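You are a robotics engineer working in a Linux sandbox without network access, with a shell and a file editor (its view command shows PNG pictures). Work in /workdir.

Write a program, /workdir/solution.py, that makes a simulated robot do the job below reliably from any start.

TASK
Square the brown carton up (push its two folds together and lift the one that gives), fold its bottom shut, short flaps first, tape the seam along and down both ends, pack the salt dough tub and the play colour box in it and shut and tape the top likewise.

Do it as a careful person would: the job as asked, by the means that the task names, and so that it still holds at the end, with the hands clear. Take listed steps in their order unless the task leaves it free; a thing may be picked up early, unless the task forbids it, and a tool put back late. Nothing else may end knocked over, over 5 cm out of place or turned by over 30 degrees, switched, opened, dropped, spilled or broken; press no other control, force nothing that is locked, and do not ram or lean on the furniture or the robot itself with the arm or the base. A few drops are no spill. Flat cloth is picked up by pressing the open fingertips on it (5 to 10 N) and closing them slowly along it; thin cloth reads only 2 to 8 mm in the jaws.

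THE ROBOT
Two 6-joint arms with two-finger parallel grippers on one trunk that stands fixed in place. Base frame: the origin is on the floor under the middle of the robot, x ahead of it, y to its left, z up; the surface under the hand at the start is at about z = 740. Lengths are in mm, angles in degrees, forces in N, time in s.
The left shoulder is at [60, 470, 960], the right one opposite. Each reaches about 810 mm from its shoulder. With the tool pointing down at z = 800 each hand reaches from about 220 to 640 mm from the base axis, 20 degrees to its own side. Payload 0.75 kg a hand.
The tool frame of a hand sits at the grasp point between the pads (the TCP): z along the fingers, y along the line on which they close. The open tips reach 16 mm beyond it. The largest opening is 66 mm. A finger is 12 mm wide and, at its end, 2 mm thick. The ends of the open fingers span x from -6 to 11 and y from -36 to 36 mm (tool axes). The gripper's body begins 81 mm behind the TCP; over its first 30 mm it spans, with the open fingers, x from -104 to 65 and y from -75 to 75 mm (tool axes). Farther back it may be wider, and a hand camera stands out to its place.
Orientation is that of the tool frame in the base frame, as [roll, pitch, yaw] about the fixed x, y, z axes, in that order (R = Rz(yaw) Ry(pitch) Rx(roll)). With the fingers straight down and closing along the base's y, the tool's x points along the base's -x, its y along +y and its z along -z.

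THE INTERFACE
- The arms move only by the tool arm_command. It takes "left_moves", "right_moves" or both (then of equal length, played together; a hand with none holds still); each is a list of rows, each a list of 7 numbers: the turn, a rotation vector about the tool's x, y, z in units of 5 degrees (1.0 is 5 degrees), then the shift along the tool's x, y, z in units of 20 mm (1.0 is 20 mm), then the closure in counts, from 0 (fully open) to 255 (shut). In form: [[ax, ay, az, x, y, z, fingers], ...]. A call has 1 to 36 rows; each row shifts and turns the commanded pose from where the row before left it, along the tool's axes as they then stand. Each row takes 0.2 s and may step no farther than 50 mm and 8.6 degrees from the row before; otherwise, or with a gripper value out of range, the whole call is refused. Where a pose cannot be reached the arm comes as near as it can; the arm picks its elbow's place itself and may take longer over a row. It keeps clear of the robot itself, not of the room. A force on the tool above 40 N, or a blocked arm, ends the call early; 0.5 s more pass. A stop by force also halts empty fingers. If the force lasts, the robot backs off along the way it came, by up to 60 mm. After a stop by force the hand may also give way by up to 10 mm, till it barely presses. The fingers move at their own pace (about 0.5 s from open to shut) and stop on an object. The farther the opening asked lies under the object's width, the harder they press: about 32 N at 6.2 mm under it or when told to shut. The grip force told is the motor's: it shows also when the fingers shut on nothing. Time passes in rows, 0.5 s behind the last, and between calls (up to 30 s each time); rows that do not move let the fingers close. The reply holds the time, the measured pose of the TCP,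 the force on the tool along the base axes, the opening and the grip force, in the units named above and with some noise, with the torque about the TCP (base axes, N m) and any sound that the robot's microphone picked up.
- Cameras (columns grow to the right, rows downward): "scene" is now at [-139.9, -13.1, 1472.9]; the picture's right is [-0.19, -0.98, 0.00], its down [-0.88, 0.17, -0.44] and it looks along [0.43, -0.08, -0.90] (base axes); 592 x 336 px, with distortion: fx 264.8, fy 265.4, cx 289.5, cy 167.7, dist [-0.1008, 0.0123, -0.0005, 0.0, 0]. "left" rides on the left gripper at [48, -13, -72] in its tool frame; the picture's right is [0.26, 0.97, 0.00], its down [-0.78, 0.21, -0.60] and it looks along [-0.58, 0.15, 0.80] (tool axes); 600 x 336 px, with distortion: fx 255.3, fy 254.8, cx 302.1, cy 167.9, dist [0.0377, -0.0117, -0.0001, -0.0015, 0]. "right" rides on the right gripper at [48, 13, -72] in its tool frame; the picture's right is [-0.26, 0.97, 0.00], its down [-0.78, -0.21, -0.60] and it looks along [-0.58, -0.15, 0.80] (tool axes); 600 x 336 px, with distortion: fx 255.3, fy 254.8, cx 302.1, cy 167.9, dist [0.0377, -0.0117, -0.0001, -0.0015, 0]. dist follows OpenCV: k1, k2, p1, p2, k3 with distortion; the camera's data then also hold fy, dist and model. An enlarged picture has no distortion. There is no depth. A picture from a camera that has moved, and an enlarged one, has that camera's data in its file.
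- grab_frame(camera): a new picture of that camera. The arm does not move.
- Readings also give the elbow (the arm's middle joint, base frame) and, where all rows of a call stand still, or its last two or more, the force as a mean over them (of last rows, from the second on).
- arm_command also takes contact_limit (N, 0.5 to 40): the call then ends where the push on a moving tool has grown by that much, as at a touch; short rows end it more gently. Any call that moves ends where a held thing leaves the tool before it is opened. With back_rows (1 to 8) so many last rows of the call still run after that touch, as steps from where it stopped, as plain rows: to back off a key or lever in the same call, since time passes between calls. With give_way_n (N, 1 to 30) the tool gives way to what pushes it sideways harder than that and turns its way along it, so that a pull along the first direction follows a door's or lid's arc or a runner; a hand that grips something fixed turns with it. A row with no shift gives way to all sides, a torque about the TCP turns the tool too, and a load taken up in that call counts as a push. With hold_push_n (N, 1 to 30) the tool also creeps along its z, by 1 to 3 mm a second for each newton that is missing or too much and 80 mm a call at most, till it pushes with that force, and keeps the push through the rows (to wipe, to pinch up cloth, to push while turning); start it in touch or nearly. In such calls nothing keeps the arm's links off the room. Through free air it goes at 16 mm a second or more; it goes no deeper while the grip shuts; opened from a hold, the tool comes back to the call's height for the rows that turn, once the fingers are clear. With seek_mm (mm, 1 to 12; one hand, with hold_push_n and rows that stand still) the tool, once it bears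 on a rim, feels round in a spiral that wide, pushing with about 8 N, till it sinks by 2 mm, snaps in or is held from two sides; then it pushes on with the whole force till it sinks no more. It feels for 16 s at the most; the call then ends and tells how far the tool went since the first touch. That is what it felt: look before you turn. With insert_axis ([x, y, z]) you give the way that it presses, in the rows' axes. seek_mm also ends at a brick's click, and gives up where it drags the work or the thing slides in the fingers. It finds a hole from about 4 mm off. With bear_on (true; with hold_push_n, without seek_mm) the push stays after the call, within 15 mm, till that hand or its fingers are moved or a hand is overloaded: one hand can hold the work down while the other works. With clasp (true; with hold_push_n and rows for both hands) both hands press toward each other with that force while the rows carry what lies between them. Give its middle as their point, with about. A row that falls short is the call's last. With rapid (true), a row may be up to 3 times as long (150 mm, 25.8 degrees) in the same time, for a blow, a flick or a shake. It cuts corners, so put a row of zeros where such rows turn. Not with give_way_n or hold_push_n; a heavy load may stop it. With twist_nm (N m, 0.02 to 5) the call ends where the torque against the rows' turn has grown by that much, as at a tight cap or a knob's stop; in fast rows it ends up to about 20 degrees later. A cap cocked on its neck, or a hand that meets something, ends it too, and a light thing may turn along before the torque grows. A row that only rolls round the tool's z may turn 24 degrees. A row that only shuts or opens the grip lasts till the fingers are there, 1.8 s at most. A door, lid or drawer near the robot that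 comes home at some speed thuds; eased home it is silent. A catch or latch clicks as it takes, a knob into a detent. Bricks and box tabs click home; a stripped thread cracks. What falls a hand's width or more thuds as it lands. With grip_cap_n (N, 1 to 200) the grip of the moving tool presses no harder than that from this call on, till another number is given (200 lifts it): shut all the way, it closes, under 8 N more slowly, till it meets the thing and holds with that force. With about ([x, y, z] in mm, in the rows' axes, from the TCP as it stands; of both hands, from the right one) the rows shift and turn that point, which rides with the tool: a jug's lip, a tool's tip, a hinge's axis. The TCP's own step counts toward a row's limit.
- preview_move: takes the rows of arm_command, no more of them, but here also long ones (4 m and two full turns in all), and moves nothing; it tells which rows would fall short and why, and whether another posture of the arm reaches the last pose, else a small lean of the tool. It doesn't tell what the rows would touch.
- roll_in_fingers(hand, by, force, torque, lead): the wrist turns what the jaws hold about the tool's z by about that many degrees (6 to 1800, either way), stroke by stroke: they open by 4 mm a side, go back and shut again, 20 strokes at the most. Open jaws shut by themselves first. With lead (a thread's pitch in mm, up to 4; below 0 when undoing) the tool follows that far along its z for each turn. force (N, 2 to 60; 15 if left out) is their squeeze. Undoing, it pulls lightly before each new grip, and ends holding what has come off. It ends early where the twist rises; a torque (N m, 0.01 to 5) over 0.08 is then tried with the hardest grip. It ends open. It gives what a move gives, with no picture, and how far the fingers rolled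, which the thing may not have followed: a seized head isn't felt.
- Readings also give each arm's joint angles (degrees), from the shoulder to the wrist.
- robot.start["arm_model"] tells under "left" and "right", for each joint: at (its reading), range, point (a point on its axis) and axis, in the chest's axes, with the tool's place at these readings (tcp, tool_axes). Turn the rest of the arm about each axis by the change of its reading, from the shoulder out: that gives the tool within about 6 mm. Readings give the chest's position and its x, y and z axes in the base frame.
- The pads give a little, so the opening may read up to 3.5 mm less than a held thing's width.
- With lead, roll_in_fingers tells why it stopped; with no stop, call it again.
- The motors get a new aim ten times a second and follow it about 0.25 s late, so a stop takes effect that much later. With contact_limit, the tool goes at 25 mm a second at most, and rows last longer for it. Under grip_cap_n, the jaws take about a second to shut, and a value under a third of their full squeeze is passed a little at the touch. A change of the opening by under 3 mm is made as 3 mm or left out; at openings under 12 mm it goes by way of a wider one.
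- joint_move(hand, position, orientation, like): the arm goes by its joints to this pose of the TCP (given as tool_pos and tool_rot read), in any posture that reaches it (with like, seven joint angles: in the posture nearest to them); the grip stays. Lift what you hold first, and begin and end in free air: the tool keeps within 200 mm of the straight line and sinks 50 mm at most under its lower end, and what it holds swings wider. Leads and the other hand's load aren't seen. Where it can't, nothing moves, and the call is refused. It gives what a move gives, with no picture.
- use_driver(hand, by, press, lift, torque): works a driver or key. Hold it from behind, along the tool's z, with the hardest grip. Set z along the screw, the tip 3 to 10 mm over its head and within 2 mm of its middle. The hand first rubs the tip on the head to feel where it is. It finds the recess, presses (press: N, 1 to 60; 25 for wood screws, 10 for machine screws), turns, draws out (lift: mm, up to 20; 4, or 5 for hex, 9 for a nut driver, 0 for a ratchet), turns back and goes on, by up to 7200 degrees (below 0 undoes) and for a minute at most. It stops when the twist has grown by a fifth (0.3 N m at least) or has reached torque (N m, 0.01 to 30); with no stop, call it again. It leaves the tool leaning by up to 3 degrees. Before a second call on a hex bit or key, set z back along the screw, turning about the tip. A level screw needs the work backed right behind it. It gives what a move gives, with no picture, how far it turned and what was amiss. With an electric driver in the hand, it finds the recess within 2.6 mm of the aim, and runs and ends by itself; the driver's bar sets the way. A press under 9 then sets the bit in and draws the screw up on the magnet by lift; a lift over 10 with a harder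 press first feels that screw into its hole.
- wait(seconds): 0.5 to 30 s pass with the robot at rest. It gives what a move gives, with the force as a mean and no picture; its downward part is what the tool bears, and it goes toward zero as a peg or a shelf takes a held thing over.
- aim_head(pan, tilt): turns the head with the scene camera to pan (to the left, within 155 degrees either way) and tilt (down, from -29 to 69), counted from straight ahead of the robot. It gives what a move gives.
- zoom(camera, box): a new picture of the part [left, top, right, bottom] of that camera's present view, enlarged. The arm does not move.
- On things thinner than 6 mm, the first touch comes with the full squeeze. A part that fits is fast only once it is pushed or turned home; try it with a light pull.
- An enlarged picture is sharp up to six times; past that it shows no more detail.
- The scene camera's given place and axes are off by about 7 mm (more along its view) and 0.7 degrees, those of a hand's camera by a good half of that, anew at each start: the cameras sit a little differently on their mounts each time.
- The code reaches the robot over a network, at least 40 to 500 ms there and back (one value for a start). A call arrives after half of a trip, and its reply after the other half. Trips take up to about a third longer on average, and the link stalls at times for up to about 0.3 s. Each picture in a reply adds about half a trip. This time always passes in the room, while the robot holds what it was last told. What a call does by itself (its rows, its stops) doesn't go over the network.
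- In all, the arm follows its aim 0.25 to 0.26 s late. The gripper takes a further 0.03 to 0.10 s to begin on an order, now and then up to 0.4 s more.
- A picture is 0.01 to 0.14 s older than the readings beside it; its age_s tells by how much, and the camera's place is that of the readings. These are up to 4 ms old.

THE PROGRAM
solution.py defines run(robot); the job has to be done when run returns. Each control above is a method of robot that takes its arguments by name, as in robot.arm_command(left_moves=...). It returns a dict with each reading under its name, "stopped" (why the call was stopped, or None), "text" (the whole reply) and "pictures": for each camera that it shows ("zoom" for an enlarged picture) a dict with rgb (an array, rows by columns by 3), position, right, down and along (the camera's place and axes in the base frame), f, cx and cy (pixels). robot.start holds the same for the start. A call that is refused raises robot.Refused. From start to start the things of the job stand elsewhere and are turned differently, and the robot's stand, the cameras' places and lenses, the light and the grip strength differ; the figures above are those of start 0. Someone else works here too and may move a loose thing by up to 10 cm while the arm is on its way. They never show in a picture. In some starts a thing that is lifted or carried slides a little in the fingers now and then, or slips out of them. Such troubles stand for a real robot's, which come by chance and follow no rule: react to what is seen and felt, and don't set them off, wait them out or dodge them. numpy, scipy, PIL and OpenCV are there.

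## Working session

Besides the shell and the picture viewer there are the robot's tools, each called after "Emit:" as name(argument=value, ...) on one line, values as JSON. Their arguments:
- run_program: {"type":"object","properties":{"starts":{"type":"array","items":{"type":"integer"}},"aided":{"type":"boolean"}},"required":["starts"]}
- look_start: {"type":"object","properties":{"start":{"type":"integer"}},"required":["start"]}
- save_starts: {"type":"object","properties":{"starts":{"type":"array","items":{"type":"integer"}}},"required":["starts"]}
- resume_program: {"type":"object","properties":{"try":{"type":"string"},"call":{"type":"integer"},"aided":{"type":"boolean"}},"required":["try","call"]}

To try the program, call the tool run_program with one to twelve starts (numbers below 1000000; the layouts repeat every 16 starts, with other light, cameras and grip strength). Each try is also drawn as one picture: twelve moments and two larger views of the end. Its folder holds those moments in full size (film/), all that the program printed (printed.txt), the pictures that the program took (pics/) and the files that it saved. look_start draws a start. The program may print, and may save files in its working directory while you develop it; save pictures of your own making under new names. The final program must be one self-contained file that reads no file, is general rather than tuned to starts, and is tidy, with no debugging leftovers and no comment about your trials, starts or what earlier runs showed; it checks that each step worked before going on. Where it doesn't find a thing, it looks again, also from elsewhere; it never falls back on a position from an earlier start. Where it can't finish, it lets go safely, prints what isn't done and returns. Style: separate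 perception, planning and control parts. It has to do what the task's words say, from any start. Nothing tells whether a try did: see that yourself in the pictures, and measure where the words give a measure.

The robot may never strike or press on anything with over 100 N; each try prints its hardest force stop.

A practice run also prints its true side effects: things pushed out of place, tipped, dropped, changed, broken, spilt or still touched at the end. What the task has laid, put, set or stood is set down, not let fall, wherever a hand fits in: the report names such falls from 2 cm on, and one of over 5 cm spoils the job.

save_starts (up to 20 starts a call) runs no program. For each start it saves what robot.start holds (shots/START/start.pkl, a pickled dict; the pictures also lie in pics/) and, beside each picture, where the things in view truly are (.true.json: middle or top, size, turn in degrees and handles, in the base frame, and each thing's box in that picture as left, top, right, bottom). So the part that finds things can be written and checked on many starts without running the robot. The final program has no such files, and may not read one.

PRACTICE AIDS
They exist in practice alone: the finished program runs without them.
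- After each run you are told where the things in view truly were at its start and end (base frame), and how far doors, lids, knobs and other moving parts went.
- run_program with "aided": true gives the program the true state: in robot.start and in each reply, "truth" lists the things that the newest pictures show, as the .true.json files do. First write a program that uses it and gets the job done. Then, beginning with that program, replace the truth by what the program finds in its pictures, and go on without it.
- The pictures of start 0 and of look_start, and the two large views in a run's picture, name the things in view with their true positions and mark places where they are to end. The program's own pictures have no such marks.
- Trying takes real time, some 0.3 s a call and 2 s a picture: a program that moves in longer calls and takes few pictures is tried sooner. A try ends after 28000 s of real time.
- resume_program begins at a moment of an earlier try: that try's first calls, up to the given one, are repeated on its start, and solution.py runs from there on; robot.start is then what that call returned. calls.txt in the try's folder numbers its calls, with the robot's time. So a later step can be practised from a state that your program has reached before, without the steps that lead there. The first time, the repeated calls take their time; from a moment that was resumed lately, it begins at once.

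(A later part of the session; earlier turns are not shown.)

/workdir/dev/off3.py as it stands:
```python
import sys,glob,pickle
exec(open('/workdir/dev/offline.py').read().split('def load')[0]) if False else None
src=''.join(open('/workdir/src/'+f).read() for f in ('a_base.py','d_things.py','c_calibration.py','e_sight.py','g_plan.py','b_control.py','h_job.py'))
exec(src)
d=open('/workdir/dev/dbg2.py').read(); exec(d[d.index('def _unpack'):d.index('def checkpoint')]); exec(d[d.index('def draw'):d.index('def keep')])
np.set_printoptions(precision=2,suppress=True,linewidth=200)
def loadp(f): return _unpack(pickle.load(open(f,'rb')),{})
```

```bash
cd /workdir && sed -n 331,600p src/h_job.py
```

```text
    def stand_up(self):
        goal = self.stations.taping + RIM * Z

        def attempt(count):
            if count:
                self.carton = self.eyes.carton(goal, OPEN_END, OPEN_END)
                if self.carton is not None:
                    return True
                self.square_up()
            self.raise_carton(self.places[FLAT_CARTON], goal)
        self.persist(attempt, 5, 'the carton does not stand up')
        del self.places[FLAT_CARTON]

    # ---- folding the flaps

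    def felt(self, arm):
        """The carton's place, at the height at which this hand has felt the table."""
        return self.carton + self.floor[arm] * Z

    def drag(self, arm, side, goal):
        """Pinch the open carton's short flap at its +x or -x end, and draw the carton by it to a goal."""
        rig, start = self.rig, self.felt(arm)
        arm.closure = OPEN
        rig.travel({arm: short_flap_pinch(start, side, 0, 105)})
        rig.move({arm: short_flap_pinch(start, side, 0, 40)}, step=12)
        rig.settle(arm)
        self.taken[arm] = FLAT_CARTON, arm.aim
        rig.grip(arm, SHUT)
        self.check_hold(arm, FLAT_CARTON)
        self.carton = upright(*goal.p[:2], heading(goal), self.carton.p[2])
        rig.move({arm: [short_flap_pinch(place, side, 0, 42) for place in between([start, self.felt(arm)], 30, 9)]}, step=8, spin=2.5)

    def leave_flap(self, arm, side, angle):
        self.let_go(arm, 40)
        clear = short_flap_pinch(self.felt(arm), side, angle, 90)
        self.rig.move({arm: [clear, clear + 30 * Z]})

    def crease_short_flaps(self, lower):
        """Pinch each short flap and bend it part way in: so it is easy to fold, and keeps the open tube from shearing."""
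        rig, arm = self.rig, self.right
        goal = self.stations.taping * upright(0, 0, -5 * (lower == OPEN_END))
        for side in (-1, 1):
            pinch = lambda angle: short_flap_pinch(self.felt(arm), side, angle, 40)
            self.drag(arm, side, goal)
            arm.push = -8 * Z
            rig.move({arm: [pinch(angle) for angle in (0, 15, 30, 45)]}, step=8, spin=4)
            rig.call('wait', seconds=5)
            rig.move({arm: pinch(CREASED_END[0])}, step=8, spin=4)
            rig.press(arm, np.zeros(3))
            self.leave_flap(arm, side, CREASED_END[0])
        self.rest(arm)

    def fold_short_flaps(self):
        """Fold both short flaps in: the far one till it stays, while the left hand goes on holding the near one."""
        rig, left, right, carton = self.rig, self.left, self.right, self.carton

        def near(angle, reach, force=0.0):
            point, way = short_flap(1, angle, reach, -WIDTH / 2)
            left.push = carton.R @ way * force
            return at(self.felt(left)(point - 2 * way), leaning(carton, np.interp(angle, (0, 60), (35, 30)), 0, -Y))

        def far(angle, reach, force=0.0, across=-36, tilt=None, lean=0):
            point, way = short_flap(-1, angle, reach, across)
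            right.push = carton.R @ way * force
            tilt = np.interp(angle, (0, 90), (40, 25)) if tilt is None else tilt
            return at(self.felt(right)(point), leaning(carton, -tilt, lean, X))

        left.closure, right.closure = OPEN, SHUT
        rig.travel({left: near(-35, 45) + 60 * Z, right: far(-35, 45) + 60 * Z})
        rig.move({left: near(-25, 45), right: far(-25, 45)})
        rig.settle(left, right)
        for angle, reach in ((0, 45), (20, 44), (40, 42), (60, 39), (80, 36), (93, 34)):
            force = SHORT_CREASE / reach * np.clip(0.2 + (angle - CREASED_END[0]) / 20, 0, 1)
            rig.move({left: near(angle, reach, force), right: far(angle, reach, force)}, step=8)
        for angle, across, tilt, lean in ((115, -26, 15, 4), (135, -18, 7, 8), (152, -15, 3, 10)):
            rig.move({right: far(angle, 38, SHORT_CREASE / 38, across, tilt, lean)}, step=5, spin=4)
        rig.call('wait', seconds=6)
        rig.move({left: near(93, 34, 4), right: far(120, 38, 2, -15, 7, 8)}, step=8)
        rig.move({right: [far(75, 38, 0, -15, 7, 8), far(75, 38, 0, -15, 7, 8) + 90 * Z]})
        rig.settle(left)

    def fold_long_flaps(self):
        """Fold the long flaps over the short ones, and leave the open left hand holding both."""
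        rig, left, right, carton = self.rig, self.left, self.right, self.carton

        def shut_finger(angle, reach, force=0.0):
            point, way = long_flap(1, angle, reach, 32)
            right.push = carton.R @ way * force
            return at(self.felt(right)(point), leaning(carton, -28, np.interp(angle, (0, 60), (15, 27)), Y))

        def outer_finger(angle, reach, force=0.0):
            left.push = carton.R @ long_flap(-1, angle, reach, 0)[1] * force
            return flap_holder(self.felt(left), angle, reach)

        for opening in (51, 36):
            left.closure = closure(opening)
            rig.move({left: [left.aim + carton.R @ Y * 7] * 2})
        rig.travel({right: shut_finger(-25, 58) + 60 * Z})
        rig.move({right: shut_finger(-20, 58)})
        rig.settle(right)
        holding = left.push
        for angle, reach in ((0, 58), (15, 58), (30, 56), (45, 54), (60, 51), (75, 48), (90, 46)):
            goal = shut_finger(angle, reach, LONG_CREASE / reach * min(1, 0.15 + angle / 20))
            left.push = holding - right.push * (1, 1, 0)
            rig.move({right: goal, left: left.aim}, step=8)
            lag = (goal(TIP) - right.point()) @ unit(right.push)
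            if lag > (3 if np.linalg.norm(right.force) > 23 else 9):
                raise Stopped('a long flap has jammed')
        rig.press(right, -15 * Z)
        left.push = np.zeros(3)
        rig.grip(left, closure(50))
        left.closure = OPEN
        rig.move({left: [left.aim + 40 * Z, outer_finger(-10, 54)]}, step=12)
        for angle, reach in ((0, 54), (15, 53), (30, 51), (45, 46), (60, 40), (75, 33), (90, 28)):
            goal = outer_finger(angle, reach, LONG_CREASE / max(reach, 40) * min(1, 0.15 + angle / 20))
            right.push = -15 * Z - left.push * (1, 1, 0)
            rig.move({left: goal, right: right.aim}, step=8)
        rig.press(left, -14 * Z)
        right.push = np.zeros(3)
        rig.move({right: right.aim + carton.R @ vec(-10, 20, 40)})
        rig.press(left, -20 * Z)
        self.rest(right)

    def flaps_held(self):
        return abs(self.felt(self.left).inverse()(self.left.point())[2] - LID - 2) < 9

    def hold_flaps(self, lower):
        """Press the half risen long flaps shut again, from above, with the open left hand."""
        rig, left = self.rig, self.left
        self.carton = self.eyes.carton(self.carton, SHUT_END, lower) or self.carton
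        left.closure, pose = OPEN, flap_holder(self.felt(left), 90, 37)
        rig.travel({left: pose + 90 * Z})
        rig.settle(left)
        for rise, force in ((35, 3), (15, 8), (0, 14), (0, 20)):
            left.push = -force * Z
            rig.move({left: pose + rise * Z}, step=6)
        if not self.flaps_held():
            raise Stopped('the flaps do not shut')

    def fold_flaps(self, lower):
        def attempt(count):
            if count:
                self.back_off(self.left, self.right)
            else:
                self.crease_short_flaps(lower)
            self.see_carton(CREASED_END, lower)
            self.fold_short_flaps()
            self.fold_long_flaps()
            return self.flaps_held()
        self.persist(attempt, 4, 'the flaps do not shut')

    # ---- taping

    def topple_gun(self, gun):
        """Tip the gun over from its edge."""
        path, self.right.closure = toppling(self.room(GUN), gun, self.gun_home), SHUT
        self.rig.travel({self.right: path[0]})
        self.rig.move({self.right: path[1] + 50 * Z})
        self.rig.move({self.right: path[1]}, step=8, contact_limit=20)
        self.rig.move({self.right: path[2]}, step=7)

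    def fetch_gun(self, gun):
        """Upend the gun by its handle, whichever side it lies on, and lay it down on its side plate where it belongs."""
        rig, arm = self.rig, self.right
        (rising, sinking), arm.closure = fetching(self.room(GUN), gun, self.gun_home), closure(56)
        rig.travel({arm: rising[0] + 2 * HOVER})
        rig.move({arm: rising[0] + 45 * Z})
        rig.settle(arm)
        rig.move({arm: rising[0]}, step=8, contact_limit=20)
        self.taken[arm] = FALLEN_GUN, rising[0]
        rig.grip(arm, SHUT, grip_cap_n=12)
        self.check_hold(arm, FALLEN_GUN)
        arm.load = Load(GUN_WEIGHT)
        rig.move({arm: rising[1:]}, step=15)
        rig.move({arm: arm.aim + 30 * Z}, step=10, grip_cap_n=200)
        rig.travel({arm: sinking[0] + 45 * Z}, step=15)
        rig.move({arm: sinking[:2]}, step=10)
        arm.load = Load(0.5 * GUN_WEIGHT)
        rig.move({arm: sinking[2:]}, step=12, grip_cap_n=12)
        self.let_go(arm, 50)

    def find_gun(self):
        """Find the gun. If it has fallen, first lay it on its side plate again, near where it belongs."""
        def attempt(_):
            self.rig.swing(self.right, posture('right', ASIDE))
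            gun = self.eyes.fallen_gun()
            if gun is None and self.left.push.any():
                self.back_off(self.left)
                gun = self.eyes.fallen_gun()
            self.rig.swing(self.right, REST['right'])
            if gun is None or gun.R[2, 2] > 0.9 and close_to(gun, self.gun_home, 90, 50):
                self.places[GUN] = self.gun_home if gun is None else under(gun)
                return True
            (self.topple_gun if abs(gun.R[2, 2]) < 0.5 else self.fetch_gun)(gun)
            self.rest(self.right)
        if self.gun_fell and self.gun_home is not None:
            self.persist(attempt, 9, 'the fallen tape gun cannot be picked up', self.right)
        self.gun_fell = False
        return self.find(GUN)

    def grip_gun(self):
        """Shut the right hand on the lying gun's handle. Gives where the gun lay."""
        rig, arm, place = self.rig, self.right, self.find_gun()
        for _ in range(3):
            arm.closure, aimed = closure(50), place
            rig.travel({arm: gun_grip(aimed, arm.zero) + HOVER})
            place = self.eyes.find(GUN, 'right', aimed) or self.eyes.find(GUN, near=aimed) or aimed
            if close_to(place, aimed, 15, 8):
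                place = aimed
                break
        self.places[GUN], grip = place, gun_grip(place, arm.zero)
        rig.move({arm: grip + 30 * Z})
        rig.move({arm: grip}, step=8)
        rig.settle(arm)
        self.taken[arm] = GUN, grip
        rig.grip(arm, SHUT, grip_cap_n=200)
        self.check_hold(arm, GUN)
        return place

    def take_gun(self):
        """Grip the gun's handle, let the gun swing down about it on its toe, and bring it upright."""
        rig, arm = self.rig, self.right
        place = self.grip_gun()
        self.gun_home, self.hold, grip = self.gun_home or place, None, self.taken[arm][1]
        rig.grip(arm, SHUT, grip_cap_n=12)
        arm.load = Load(0.6 * GUN_WEIGHT)
        rig.move({arm: [gun_raised(grip, angle) for angle in np.linspace(0, GUN_HANG, 6)[1:]]}, step=15)
        rig.settle(arm)
        rig.grip(arm, SHUT, grip_cap_n=200)
        self.show_gun()

    def show_gun(self):
        """Bring the gun before the head, and see how it hangs in the fingers."""
        rig, arm, shown = self.rig, self.right, gun_shown(self.carton)
        high = lambda pose: pose + (self.carton.p[2] + 280 - pose(TIP)[2]) * Z
        arm.push, arm.trim, arm.load = np.zeros(3), np.zeros(6), Load(GUN_WEIGHT)
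        if self.hold is None:
            rig.move({arm: [arm.aim + 20 * Z, gun_lifted(arm.aim)]}, step=15)
            rig.move({arm: gun_turning(arm.aim, shown)}, spin=8)
            self.hold = gun_hold(GUN_HANG + 4)
        elif np.linalg.norm(arm.aim.p - shown.p) > 30:
            rig.move({arm: [high(arm.aim), high(shown + vec(-40, 90, 0)), shown]}, step=20, spin=5)
        self.check_hold(arm, GUN)
        self.hold = self.eyes.gun_hold(arm.pose, self.hold) or self.hold
        arm.load = Load(GUN_WEIGHT, self.hold.inverse()(GUN_CENTRE), self.hold.inverse()(ROLLER))

    def return_gun(self):
        """Set the gun on its toe where it belongs, and let it down on its side."""
        rig, arm = self.rig, self.right
        self.show_gun()
        grip, hold = gun_grip(self.gun_home, arm.zero), self.hold
        hang = np.degrees(np.arctan2(hold.R[0, 2], -hold.R[2, 2]))
        lowered = lambda angle: gun_raised(grip, angle, hold(TIP))
        rig.move({arm: gun_turning(arm.aim, gun_lifted(lowered(hang)))}, spin=8)
        rig.move({arm: [lowered(hang) + 30 * Z, lowered(hang - 2)]}, step=12)
        arm.load = Load(0.6 * GUN_WEIGHT)
        rig.move({arm: lowered(hang - 6)}, step=8, grip_cap_n=12)
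        rig.move({arm: [lowered(angle) for angle in np.linspace(hang - 6, 4, 5)[1:]]}, step=12)
        arm.load = Load()
        rig.move({arm: lowered(0)}, step=4)
        self.let_go(arm, 50)
        self.rest(arm)

    def tidy_gun(self):
        """Put the gun back, and see that it lies where it belongs."""
        def attempt(count):
            if self.right not in self.taken:
                if close_to(self.find_gun(), self.gun_home, 18 + 5 * count, 9 + 3 * count):
                    return True
                self.take_gun()
```

```bash
cd /workdir && sed -n 601,860p src/h_job.py
```

```text
            self.return_gun()
        self.persist(attempt, 6, 'the tape gun is not back in its place')

    def roll(self, along, height, lean, forward=0.0, down=0.0, step=6):
        """Take the gun's roller to a place at the seam, pressing forward and down. Gives where it seems to be."""
        left, right, carton = self.left, self.right, self.felt(self.right)
        right.push = carton.R @ vec(forward, 0, -down)
        paths = {right: taping_gun(carton, along, height, lean) * self.hold}
        if left.push.any():
            left.push, paths[left] = carton.R @ vec(-0.6 * forward, 0, left.push[2]), left.aim
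        self.rig.move(paths, step=step, spin=4)
        return (carton.inverse() * right.pose * self.hold.inverse())(ROLLER)

    def catch_tape(self):
        """Press the tape's end on the far wall and roll it up toward the edge.

        Gives where the wall seems to be under a light and under a firm push, which the gun yields to."""
        rig, roll = self.rig, self.roll
        for lean, force in ((-18, 7), (-24, 8), (-18, 10)):
            roll(-WALL - 15, -5, lean, step=10)
            rig.settle(self.right)
            light = roll(-WALL, -5, lean, 4)[0]
            firm = min(roll(light, -2, lean, force)[0], -WALL + 8)
            rig.heard = ''
            firm = roll(firm, 30, -18, force)[0]
            if 'rip' in rig.heard.split('snap')[-1]:
                rig.heard = ''
                return light, firm
            roll(-WALL - 15, 30, -18)
        raise Stopped('the tape does not catch on the wall')

    def tape_far_edge(self, light, firm):
        """Roll the tape up the far wall and over its edge. Gives the height at which the roller seems to run on top."""
        roll, onto = self.roll, light + 30
        edge = next((height for height in range(41, 80, 4) if roll(firm - 2, height, -18, 6)[0] > firm + 4), 80)
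        roll(light + 4, edge + 10, -12, 3)
        for height in range(edge + 12, 100, 5):
            if roll(onto, height, -4, 1)[0] > onto - 9:
                break
        top = roll(onto, max(edge - 2, LID + 4), 2, 0.5, 4)[2]
        top = roll(onto, top, 8, 1, 12)[2]
        if not LID - 9 < top < LID + 28:
            raise Stopped('the roller does not get on top')
        return top

    def roll_on_top(self, along, top, lean, force):
        """Roll on along the seam. Gives the height at which the roller seems to run; None once it is over the near edge."""
        reached, aside, height = self.roll(along, top, lean, 2 if lean < 20 else 1, force)
        if reached > 95 and height < top - 5:
            return None
        if abs(aside) > 22 or abs(height - top) > 14:
            raise Stopped('the roller has left the seam')
        return height if lean < 30 else top

    def make_way(self):
        """Take the left hand off the seam, and hold the carton down beside it."""
        rig, left, carton = self.rig, self.left, self.carton
        holder, left.push = side_holder(self.felt(left)), np.zeros(3)
        rig.move({left: left.aim + carton.R @ vec(20, -10, 45)})
        left.closure = SHUT
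        rig.move({left: [holder + carton.R @ vec(35, -30, 40), holder + 12 * Z]})
        rig.settle(left)
        for force in (8, 22):
            left.push = -force * Z
            rig.move({left: holder}, step=5)

    def tape_seam(self, wall, top):
        """Roll the tape along the seam and round the near edge. Gives the height at which the roller seemed to run."""
        for along in (-55, -30):
            top = self.roll_on_top(along, top, 8, 12)
        self.make_way()
        for way, lean, force in ((122, 8, 12), (162, 14, 13), (193, 26, 13), (191, 44, 9), (191, 58, 8),
                                 (201, 58, 9), (210, 58, 9), (219, 58, 8), (228, 58, 7)):
            height = self.roll_on_top(wall + way, top, lean, force)
            if height is None:
                break
            top = height
        return top

    def tape_near_end(self, top):
        """Roll the tape down the near wall from just under its edge. True if the tape has not torn till there.

        The gun swings down in the fingers as it is pressed on this wall, so the hand rises meanwhile."""
        roll = self.roll
        for landing in (top - 18, top - 24, top - 30):
            roll(WALL + 4, landing, 60)
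            self.rig.settle(self.right)
            wall = roll(WALL - 2, landing + 2, 60, -3)[0]
            for rise in (8, 12):
                wall = roll(wall - 2, landing + rise, 60, -6)[0] if wall > WALL - 22 else wall
            if wall > WALL - 22:
                break
            roll(WALL + 4, top, 60)
        else:
            raise Stopped('the roller does not get on the near wall')
        roll(wall, top - 30, 60, -6)
        whole = 'snap' not in self.rig.heard
        roll(wall, top - 50, 60, -6)
        return whole

    def lay_tape(self):
        """Roll the tape up the far end, along the seam and down the near end, and cut it. True if it went on in one piece."""
        rig, left = self.rig, self.left
        light, firm = self.catch_tape()
        whole = self.tape_near_end(self.tape_seam(light, self.tape_far_edge(light, firm)))
        for along, height, lean in ((WALL + 8, 10, 58), (150, 25, 48), (160, 90, 30)):
            self.roll(along, height, lean)
        left.push = np.zeros(3)
        rig.move({left: [left.aim + 25 * Z, left.aim + self.carton.R @ vec(40, -130, 80)]})
        self.rest(left)
        return whole

    def ready_gun(self, lower):
        """Hold the flaps shut with the left hand, and bring the gun before the far end with the right one."""
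        def attempt(_):
            if self.gun_fell:
                self.find_gun()
            if not self.left.push.any():
                self.hold_flaps(lower)
            self.carton = self.eyes.shut_carton(self.carton, lower)
            self.take_gun()
            self.roll(-190, 30, 0, step=15)
            return True
        self.persist(attempt, 6, 'the tape gun does not stay in the hand', self.right)

    def taped(self):
        """Whether tape shows along the seam and down both ends."""
        eyes, carton, pose = self.eyes, self.carton, far_end_viewpoint(self.carton)
        if not (eyes.seam_taped(carton) and eyes.end_taped(carton, 1)):
            return False
        self.right.closure = OPEN
        self.rig.travel({self.right: pose + 50 * Z})
        self.rig.move({self.right: pose})
        shows = eyes.end_taped(carton, -1)
        self.rest(self.right)
        return shows

    def tape(self, lower):
        """Tape the shut flaps, and again if the tape has torn or does not show."""
        def attempt(_):
            self.ready_gun(lower)
            whole = self.lay_tape()
            self.tidy_gun()
            self.carton = self.eyes.shut_carton(self.carton, lower)
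            return whole and self.taped()
        self.persist(attempt, 6, 'the tape does not hold')

    # ---- moving the carton between both hands

    def clasp(self, clasp, share=0.0, out=0.0, rise=0.0, drift=None, **options):
        """Take both hands to their places in a clasp, pressing toward each other with a share of its force."""
        paths = {}
        for arm, side in ((self.left, 1), (self.right, -1)):
            arm.push = -side * share * clasp.force * clasp.middle.R[:, 0]
            paths[arm] = clasp.pose(arm.hand, out) + (self.floor[arm] + rise) * Z + (drift[arm] if drift else 0)
        self.rig.move(paths, **options)

    def spread(self, clasp):
        """How much farther apart than they are aimed the clasping hands stand."""
        left, right = (arm.point() - arm.aim(TIP) for arm in (self.left, self.right))
        return (left - right) @ clasp.middle.R[:, 0]

    def carry(self, route):
        """Take the carton along a route of clasps, making up for how the arms trail; stop if it gets away."""
        arms, clasp = (self.left, self.right), route[0]
        self.left.closure = self.right.closure = closure(clasp.opening)
        self.rig.travel({arm: clasp.pose(arm.hand, 35) + 120 * Z for arm in arms})
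        self.clasp(clasp, out=25, rise=20)
        self.clasp(clasp, out=15)
        self.rig.settle(*arms)
        for share in (0.2, 0.6, 1):
            self.clasp(clasp, share, step=4)
        drift = {arm: np.zeros(3) for arm in arms}
        for clasp in route[1:] if abs(self.spread(clasp)) < 14 else ():
            self.clasp(clasp, 1, drift=drift, step=10, spin=5, ease=False)
            if self.spread(clasp) < -16:
                break
            apart = clasp.middle.R[:, 0] * self.spread(clasp) / 2
            for arm, side in zip(arms, (1, -1)):
                drift[arm] = 0.4 * drift[arm] - 0.6 * (arm.point() - arm.aim(TIP) - side * apart)
        self.clasp(clasp, 0.3, drift=drift)
        self.clasp(clasp, out=18, rise=5, drift=drift, step=5)
        self.clasp(clasp, out=35, rise=TABLE + 210 - clasp.middle.p[2])
        self.rest(*arms)

    def see_carton(self, upper, lower, *elsewhere):
        """Find the standing carton again, where it was or at other places where it may be."""
        for place in (*elsewhere, self.carton):
            seen = self.eyes.carton(place, upper, lower)
            if seen is not None:
                self.carton = seen
                return seen
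        raise Failed('the carton is not to be seen standing')

    def bring(self, station, upper, lower, leeway=0.0):
        """Bring the standing carton to a station: by a flap if its top is open, else between both hands."""
        def attempt(count):
            carton, slack = self.see_carton(upper, lower, *[station][:count]), leeway + min(12 + 6 * count, 30)
            if close_to(carton, station, slack, slack / 2):
                return True
            if upper == SHUT_END:
                return self.carry(shifting_route(carton, station))
            hand, side = dragging_hand(carton, station)
            arm = self.rig.arms[hand]
            self.drag(arm, side, station)
            self.rig.settle(arm, within=3)
            self.leave_flap(arm, side, 0)
            self.rest(arm)
        self.persist(attempt, 6, 'the carton does not come along')

    def flip(self):
        """Turn the carton over between both hands."""
        station, height = flipping_place(Room(self.map, self.places), self.stations.packing)

        def attempt(count):
            if count and not self.eyes.seam_taped(self.see_carton(SHUT_END, OPEN_END)):
                return self.see_carton(OPEN_END, SHUT_END)
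            self.bring(station, SHUT_END, OPEN_END)
            self.carry(flipping_route(self.carton, height))
        self.persist(attempt, 5, 'the carton does not turn over')

    # ---- packing

    def stow(self, thing):
        """Set the tub or the box on the carton's floor."""
        rig, arm = self.rig, self.left
        self.pick(arm, thing, [PACKING[thing]])
        rig.move({arm: [arm.aim + 15 * Z, arm.aim + OVER_RIM]}, step=15)
        self.see_carton(OPEN_END, SHUT_END)
        pose = stowing(self.felt(arm), thing)
        rig.travel({arm: pose + OVER_RIM}, step=20)
        rig.move({arm: pose + 75 * Z}, step=15)
        rig.settle(arm)
        self.set_down(arm, pose)
        self.let_go(arm, min(66, arm.opening + 13))
        rig.move({arm: [arm.aim + 30 * Z, arm.aim + OVER_RIM - 30 * Z]}, step=12)
        arm.closure = OPEN
        self.rest(arm)

    def pack(self, thing):
        def attempt(count):
            carton = self.see_carton(OPEN_END, SHUT_END)
            if count and self.eyes.inside(thing, carton):
                return True
            self.park(thing)
            if packing_ease(self.room(thing), thing, self.places[thing]) < 5:
                self.bring(self.packing_station(thing, self.places[thing])[0], OPEN_END, SHUT_END)
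            self.stow(thing)
        self.persist(attempt, 6, f'the {thing.name} does not get into the carton')
        del self.places[thing]

    def steps(self):
        return [('look round', self.calibrate), ('find the things', self.survey), ('make room', self.make_room),
                ('slide the carton into reach', self.slide_carton), ('square the carton up', self.square_up),
                ('stand it on its head', self.stand_up), ('fold its bottom shut', lambda: self.fold_flaps(OPEN_END)),
                ('tape its bottom', lambda: self.tape(OPEN_END)), ('turn it over', self.flip),
                ('pack the tub', lambda: self.pack(TUB)), ('pack the box', lambda: self.pack(BOX)),
                ('bring it back', lambda: self.bring(self.stations.taping, OPEN_END, SHUT_END, 12)),
                ('fold its top shut', lambda: self.fold_flaps(SHUT_END)), ('tape its top', lambda: self.tape(SHUT_END))]
```

```bash
cd /workdir && cat dev/x_full.py; cat dev/tails.py; python3 dev/tails.py runs/141_*/*_far.pkl; python3 dev/sq.py 141; python3 dev/land.py tape_near_end 141
```

```text
def brief():
    b=truebox(); return (str(b[1].round().astype(int)) if b else '')+' '+' '.join(''.join(w[0] for w in n.split()[2:])+'=%.0f'%t['now'] for n,t in sorted(TRUTH.items()) if 'now' in t and 'carton' in n and abs(t['now'])>2.5 and abs(t['now']-90)>3)+' t%d'%TRUTH['brown carton']['tilt']
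def carton(tag=''):
    if tag and 'brown carton' in TRUTH: log('   T',tag,brief())
def wrap_m(cls,name,after=None,before=None):
    f=getattr(cls,name)
    def g(self,*a,**k):
        before and before(self,*a,**k)
        r=f(self,*a,**k); after and after(self,r,*a,**k); return r
    setattr(cls,name,g)
def _zoomed(name,after):
    f=getattr(Eyes,name)
    def g(self,*a,**k):
        z=self.zoom; got=[]
        self.zoom=lambda *aa:(got.append(z(*aa)),got[-1])[1]
        try: r=f(self,*a,**k)
        finally: del self.zoom
        keep(name,got[0].rgb[:,:,::-1]); _pk.dump(_pack((got[0],self.tints,a,dict(TRUTH),r),set()),open(f"{D['calls']:04d}_{name}.pkl",'wb')); after(r,*a,**k); return r
    setattr(Eyes,name,g)
_tc=tape_contrast
FORCE_FAR=True
def tape_contrast(view,table,c,places):
    r=_tc(view,table,c,places); name='seam' if len(places)>5 else 'near' if places[0][0]>0 else 'far'
    _pk.dump(_pack((view,table,c,dict(TRUTH),r),set()),open(f"{D['calls']:04d}_{name}.pkl",'wb')); log('  ',D['calls'],'taped',name,round(float(r),3))
    return 1 if FORCE_FAR and name=='far' else r
def _in(r,thing,c):
    t=TRUTH.get(thing.name); log('  ',D['calls'],'inside',r,t and (true_box().inverse()(t['centre']),t['tilt']))
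_zoomed('inside',_in)
wrap_m(Job,'back_off',before=lambda self,*a:(log('  ',D['calls'],'BACK OFF',repr(D.get('why'))[:110]),keep('backoff',self.eyes.view('scene').rgb[:,:,::-1]),carton('back')))
def _stop_init(self,*a): Exception.__init__(self,*a); D['why']=(_where(),a)
Stopped.__init__=_stop_init
wrap_m(Job,'fold_short_flaps',after=lambda self,r,*a:(self.rig.call('wait',seconds=.5),carton('short')))
wrap_m(Job,'fold_long_flaps',after=lambda self,r:log('   held z',self.felt(self.left).inverse()(self.left.point())))
wrap_m(Job,'survey',after=lambda self,r:log('stations',*[s.p[:2] for s in (self.stations.squaring,self.stations.taping,self.stations.packing)],'edge',self.map.edge))
_wr=within_reach
def within_reach(h,p):
    r=_wr(h,p); d=np.linalg.norm(r.p-p.p)
    if d>3 and D.get('wr')!=_where(): D['wr']=_where(); log('   REACH',h,_where(),round(d))
    return r
def _sq(self,r,place,angle,height):
    log('  ',D['calls'],'lift_fold',round(angle),height,'->','up' if r else 'NO')
wrap_m(Job,'lift_fold',after=_sq)
def _lt(self,r):
    log('  ',D['calls'],'lay_tape',r,D.pop('snaps',[]))
wrap_m(Job,'lay_tape',after=_lt)
_r3=Job.roll
def _roll3(self,*a,**k):
    r=_r3(self,*a,**k)
    if 'snap' in self.rig.reply['text']: D.setdefault('snaps',[]).append(tuple(int(v) for v in a[:2]))
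    return r
Job.roll=_roll3
def gunstr():
    t=TRUTH.get('red tape gun'); return t and f"true {vec(*t['centre'])} y{t['yaw']:.0f} t{t['tilt']:.0f} h{t['handles'][0][2]:.0f}"
def _fg(r,view,table):
    g=r[0]; keep('fallen',draw(view,placed(g,GUN_RED+GUN_ROLL+GUN_TAPE) if g else []))
    if view.focal[0]>700 or not r[1]: log('  ',D['calls'],'fallen',g and (g.p.round(),round(heading(g)),g.R[2].round(1)),r[1],gunstr())
wrap_fn('fallen_gun',_fg)
for _n in ('topple_gun','fetch_gun'): wrap_m(Job,_n,after=lambda self,r,g,_n=_n:log('  ',D['calls'],_n,gunstr()))
Job.gun_fell=False
# rectified end walls of each *_near.pkl / *_far.pkl given
exec(open('/workdir/dev/off3.py').read())
out=[]
for f in sys.argv[1:]:
    v,t,c,T,r=loadp(f); s=1 if 'near' in f else -1
    m=np.array([v.project(np.array([c(s*103.5,b*s,z) for b in np.arange(-80,80,1.0)])) for z in np.arange(62,-56,-1.0)],np.float32)
    img=cv2.remap(v.rgb[:,:,::-1].copy(),m[...,0],m[...,1],cv2.INTER_LINEAR).astype(float)
    img=np.clip(img*130/np.median(img[20:90,20:140,2]),0,255).astype(np.uint8)
    for z in (49.75,16,-10): img[int(62-z),:6]=(255,0,0)
    cv2.putText(img,f.split('start')[1][:-4].replace('/0',' ').replace('_','')+' %.2f'%r,(2,112),0,.4,(0,255,255),1); out.append(img)
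while len(out)>8 and len(out)%8: out.append(out[0]*0)
cv2.imwrite('/workdir/view/m.png',np.vstack([np.hstack(out[i:i+8]) for i in range(0,len(out),8)]))
141_start16 113 floor L3.2 R1.3 | hR 9.0 9.4 hL -0.2 -0.4 -0.0 FLz 7 pop 7 max 89
141_start17 109 floor L-2.0 R-2.3 | hR 9.3 9.4 hL 0.2 0.1 0.2 FLz 10 pop 7 max 89
141_start18 160 floor L3.1 R2.6 | hR 9.1 9.4 hL -0.1 -0.0 -0.1 FLz 8 pop 7 max 89
141_start20 94 floor L-1.7 R-2.1 | hR 10.1 10.2 hL -0.0 -0.1 0.2 FLz 6 pop 8 max 88
141_start29 127 floor L-0.2 R-1.2 | hR 10.0 10.0 hL -0.5 -0.2 -0.1 FLz 8 pop 7 max 30
141_start29 155 floor L-0.3 R-1.0 | hR 11.9 12.0 hL -0.2 -0.2 0.0 FLz 7 pop 0 max 91
141_start37 115 floor L4.0 R2.9 | hR 10.6 10.5 hL -0.2 0.1 -0.0 FLz 6 pop None max 2
141_start37 139 floor L4.0 R3.0 | hR 10.1 10.0 hL -0.1 -0.1 0.1 FLz 8 pop 7 max 89
141 16 292 114,48/47 | 120,42/41 115,41/43r 114,41/50 115,42/54 114,17/31r 114,-2/11r
141 16 609 114,48/48 | 119,43/41 114,41/43 113,43/49r 114,42/52 115,20/32r 114,0/12r
141 17 286 113,47/46 | 121,42/40 113,41/42 113,41/47r 115,40/51 115,17/29r 116,-6/8r
141 17 571 112,52/49 | 125,43/41 116,42/43 114,45/48 116,45/54r 114,23/32r 115,1/11r
141 18 332 93,60/55r | 115,42/45 115,42/48 116,41/55r 116,43/58 115,19/36r 115,0/17r
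141 18 635 97,60/55 | 117,43/43 114,41/46 114,42/53r 114,44/58 114,18/34r 113,-2/13rS
141 20 267 113,49/53 | 114,42/46 116,37/51r 114,38/56 113,43/61 114,22/40r 113,1/19r
141 20 584 112,48/46 | 119,43/42 114,43/44 113,42/48r 113,42/54 113,18/32r 113,-2/11rS
141 29 327 101,60/60 | 117,43/49 114,40/50 115,35/54r 114,38/59 114,18/39r 116,-2/19r
141 29 607 91,62/50r | 124,39/39 117,38/42 117,38/48r 116,38/53 116,13/29r 117,-8/9rS
141 37 314 118,46/45 | 119,42/41 115,37/43r 114,38/48 114,40/54 114,17/32r 115,-4/11r
141 37 593 97,60/52 | 117,41/40 113,41/43 115,39/49r 113,40/53 114,18/31r 114,-2/11rS
```

View /workdir/view/m.png

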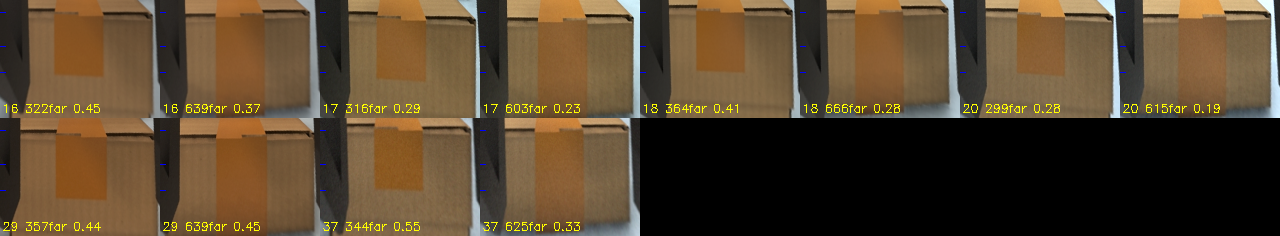

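```bash
cd /workdir && python3 dev/rec.py 141_start29 128 147 lrfo | cut -c1-220
```

```text
128 lift_fold:1652 B407,-79,742,0 L-7,115,19 e-1,0,-1 F-7,7,4 o0 R-3,-221,26 e-3,2,0 F1,1,3 o65 bw178
129 lift_fold:1654 B407,-79,742,0 L-6,113,-2 e0,-1,-22 F-2,3,2 o0 R-3,-221,25 e-3,2,-1 F-1,0,-1 o65 bw178 STOP
130 lift_fold:1654 B407,-79,742,0 L-6,113,-2 e0,0,0 F0,0,1 o0 R-2,-220,4 e-2,3,-23 F-1,-1,1 o65 bw178 STOP
131 lift_fold:1659 B407,-79,742,0 L-5,111,-3 e1,6,0 F-12,14,14 o0 R2,-215,10 e2,1,-1 F-6,-3,2 o65 bw178
132 lift_fold:1659 B407,-79,742,0 L-5,111,-2 e1,6,0 F-11,14,14 o0 R0,-216,9 e1,0,-4 F-4,-1,0 o65 bw178
133 lift_fold:1659 B407,-79,742,0 L-5,111,-2 e1,5,0 F-11,14,12 o0 R3,-215,13 e3,1,-2 F-5,-3,0 o65 bw178
134 lift_fold:1659 B407,-79,742,0 L-5,111,-2 e1,5,0 F-10,13,12 o0 R0,-215,10 e0,1,-3 F-5,-2,0 o65 bw178
135 lift_fold:1664 B407,-78,742,0 L-3,107,-2 e3,9,0 F-12,18,17 o0 R1,-210,12 e1,0,-3 F-6,-3,1 o65 bw178
136 lift_fold:1673 B407,-74,742,0 L-2,101,-3 e4,7,0 F-8,16,12 o0 R1,-209,14 e1,5,-1 F-6,-5,2 o65 bw178
137 lift_fold:1674 B408,-75,742,1 L-1,101,-2 e4,5,0 F-5,14,8 o0 R-2,-209,14 e3,4,-1 F-1,-7,2 o65 bw178
138 lift_fold:1678 B405,-74,746,1 t3 L-1,101,-6 e1,2,0 F8,-3,-4 o0 R1,-208,26 e3,1,0 F0,-6,-6 o65 bw178
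139 lift_fold:1678 B405,-73,751,1 t5 L-1,100,-11 e1,3,0 F7,-3,-5 o0 R0,-208,35 e2,0,0 F1,-6,-5 o65 bw178
140 lift_fold:1678 B405,-73,751,1 t5 L-2,100,-11 e1,3,0 F7,1,-2 o0 R1,-207,36 e3,1,1 F3,-8,-4 o65 bw178
141 lift_fold:1678 B405,-73,751,1 t5 L-2,100,-11 e0,3,0 F2,8,-2 o0 R0,-207,36 e2,1,2 F-2,-13,-3 o65 bw178
142 lift_fold:1678 B405,-73,751,1 t5 L-2,101,-11 e0,3,0 F5,8,-4 o0 R0,-206,36 e2,2,2 F-1,-17,-2 o65 bw178
143 lift_fold:1678 B404,-73,742,1 L-2,100,-2 e-1,3,0 F3,15,-3 o0 R1,-204,46 e2,4,2 F-2,-18,-2 o66 bw165 lw15
144 lift_fold:1678 B404,-74,742,1 L-2,101,-2 e-1,2,0 F6,9,-3 o0 R0,-200,58 e1,3,0 F-2,-15,-2 o65 bw160 lw20
145 lift_fold:1678 B403,-74,742,1 L-2,101,-2 e-1,3,0 F-2,11,-1 o0 R1,-190,79 e1,3,0 F-1,-11,-3 o65 bw150 lw30
146 lift_fold:1678 B405,-74,747,1 t3 L-1,101,-6 e1,3,1 F-4,4,0 o0 R0,-191,82 e2,-20,-19 F-4,-3,2 o65 bw154 lw26 STOP
147 persist:1449 B405,-74,747,1 t3 L-1,101,-6 e0,0,0 F-4,4,0 o0 R0,-191,82 e0,0,0 F-4,-3,2 o65 bw154 lw26
```

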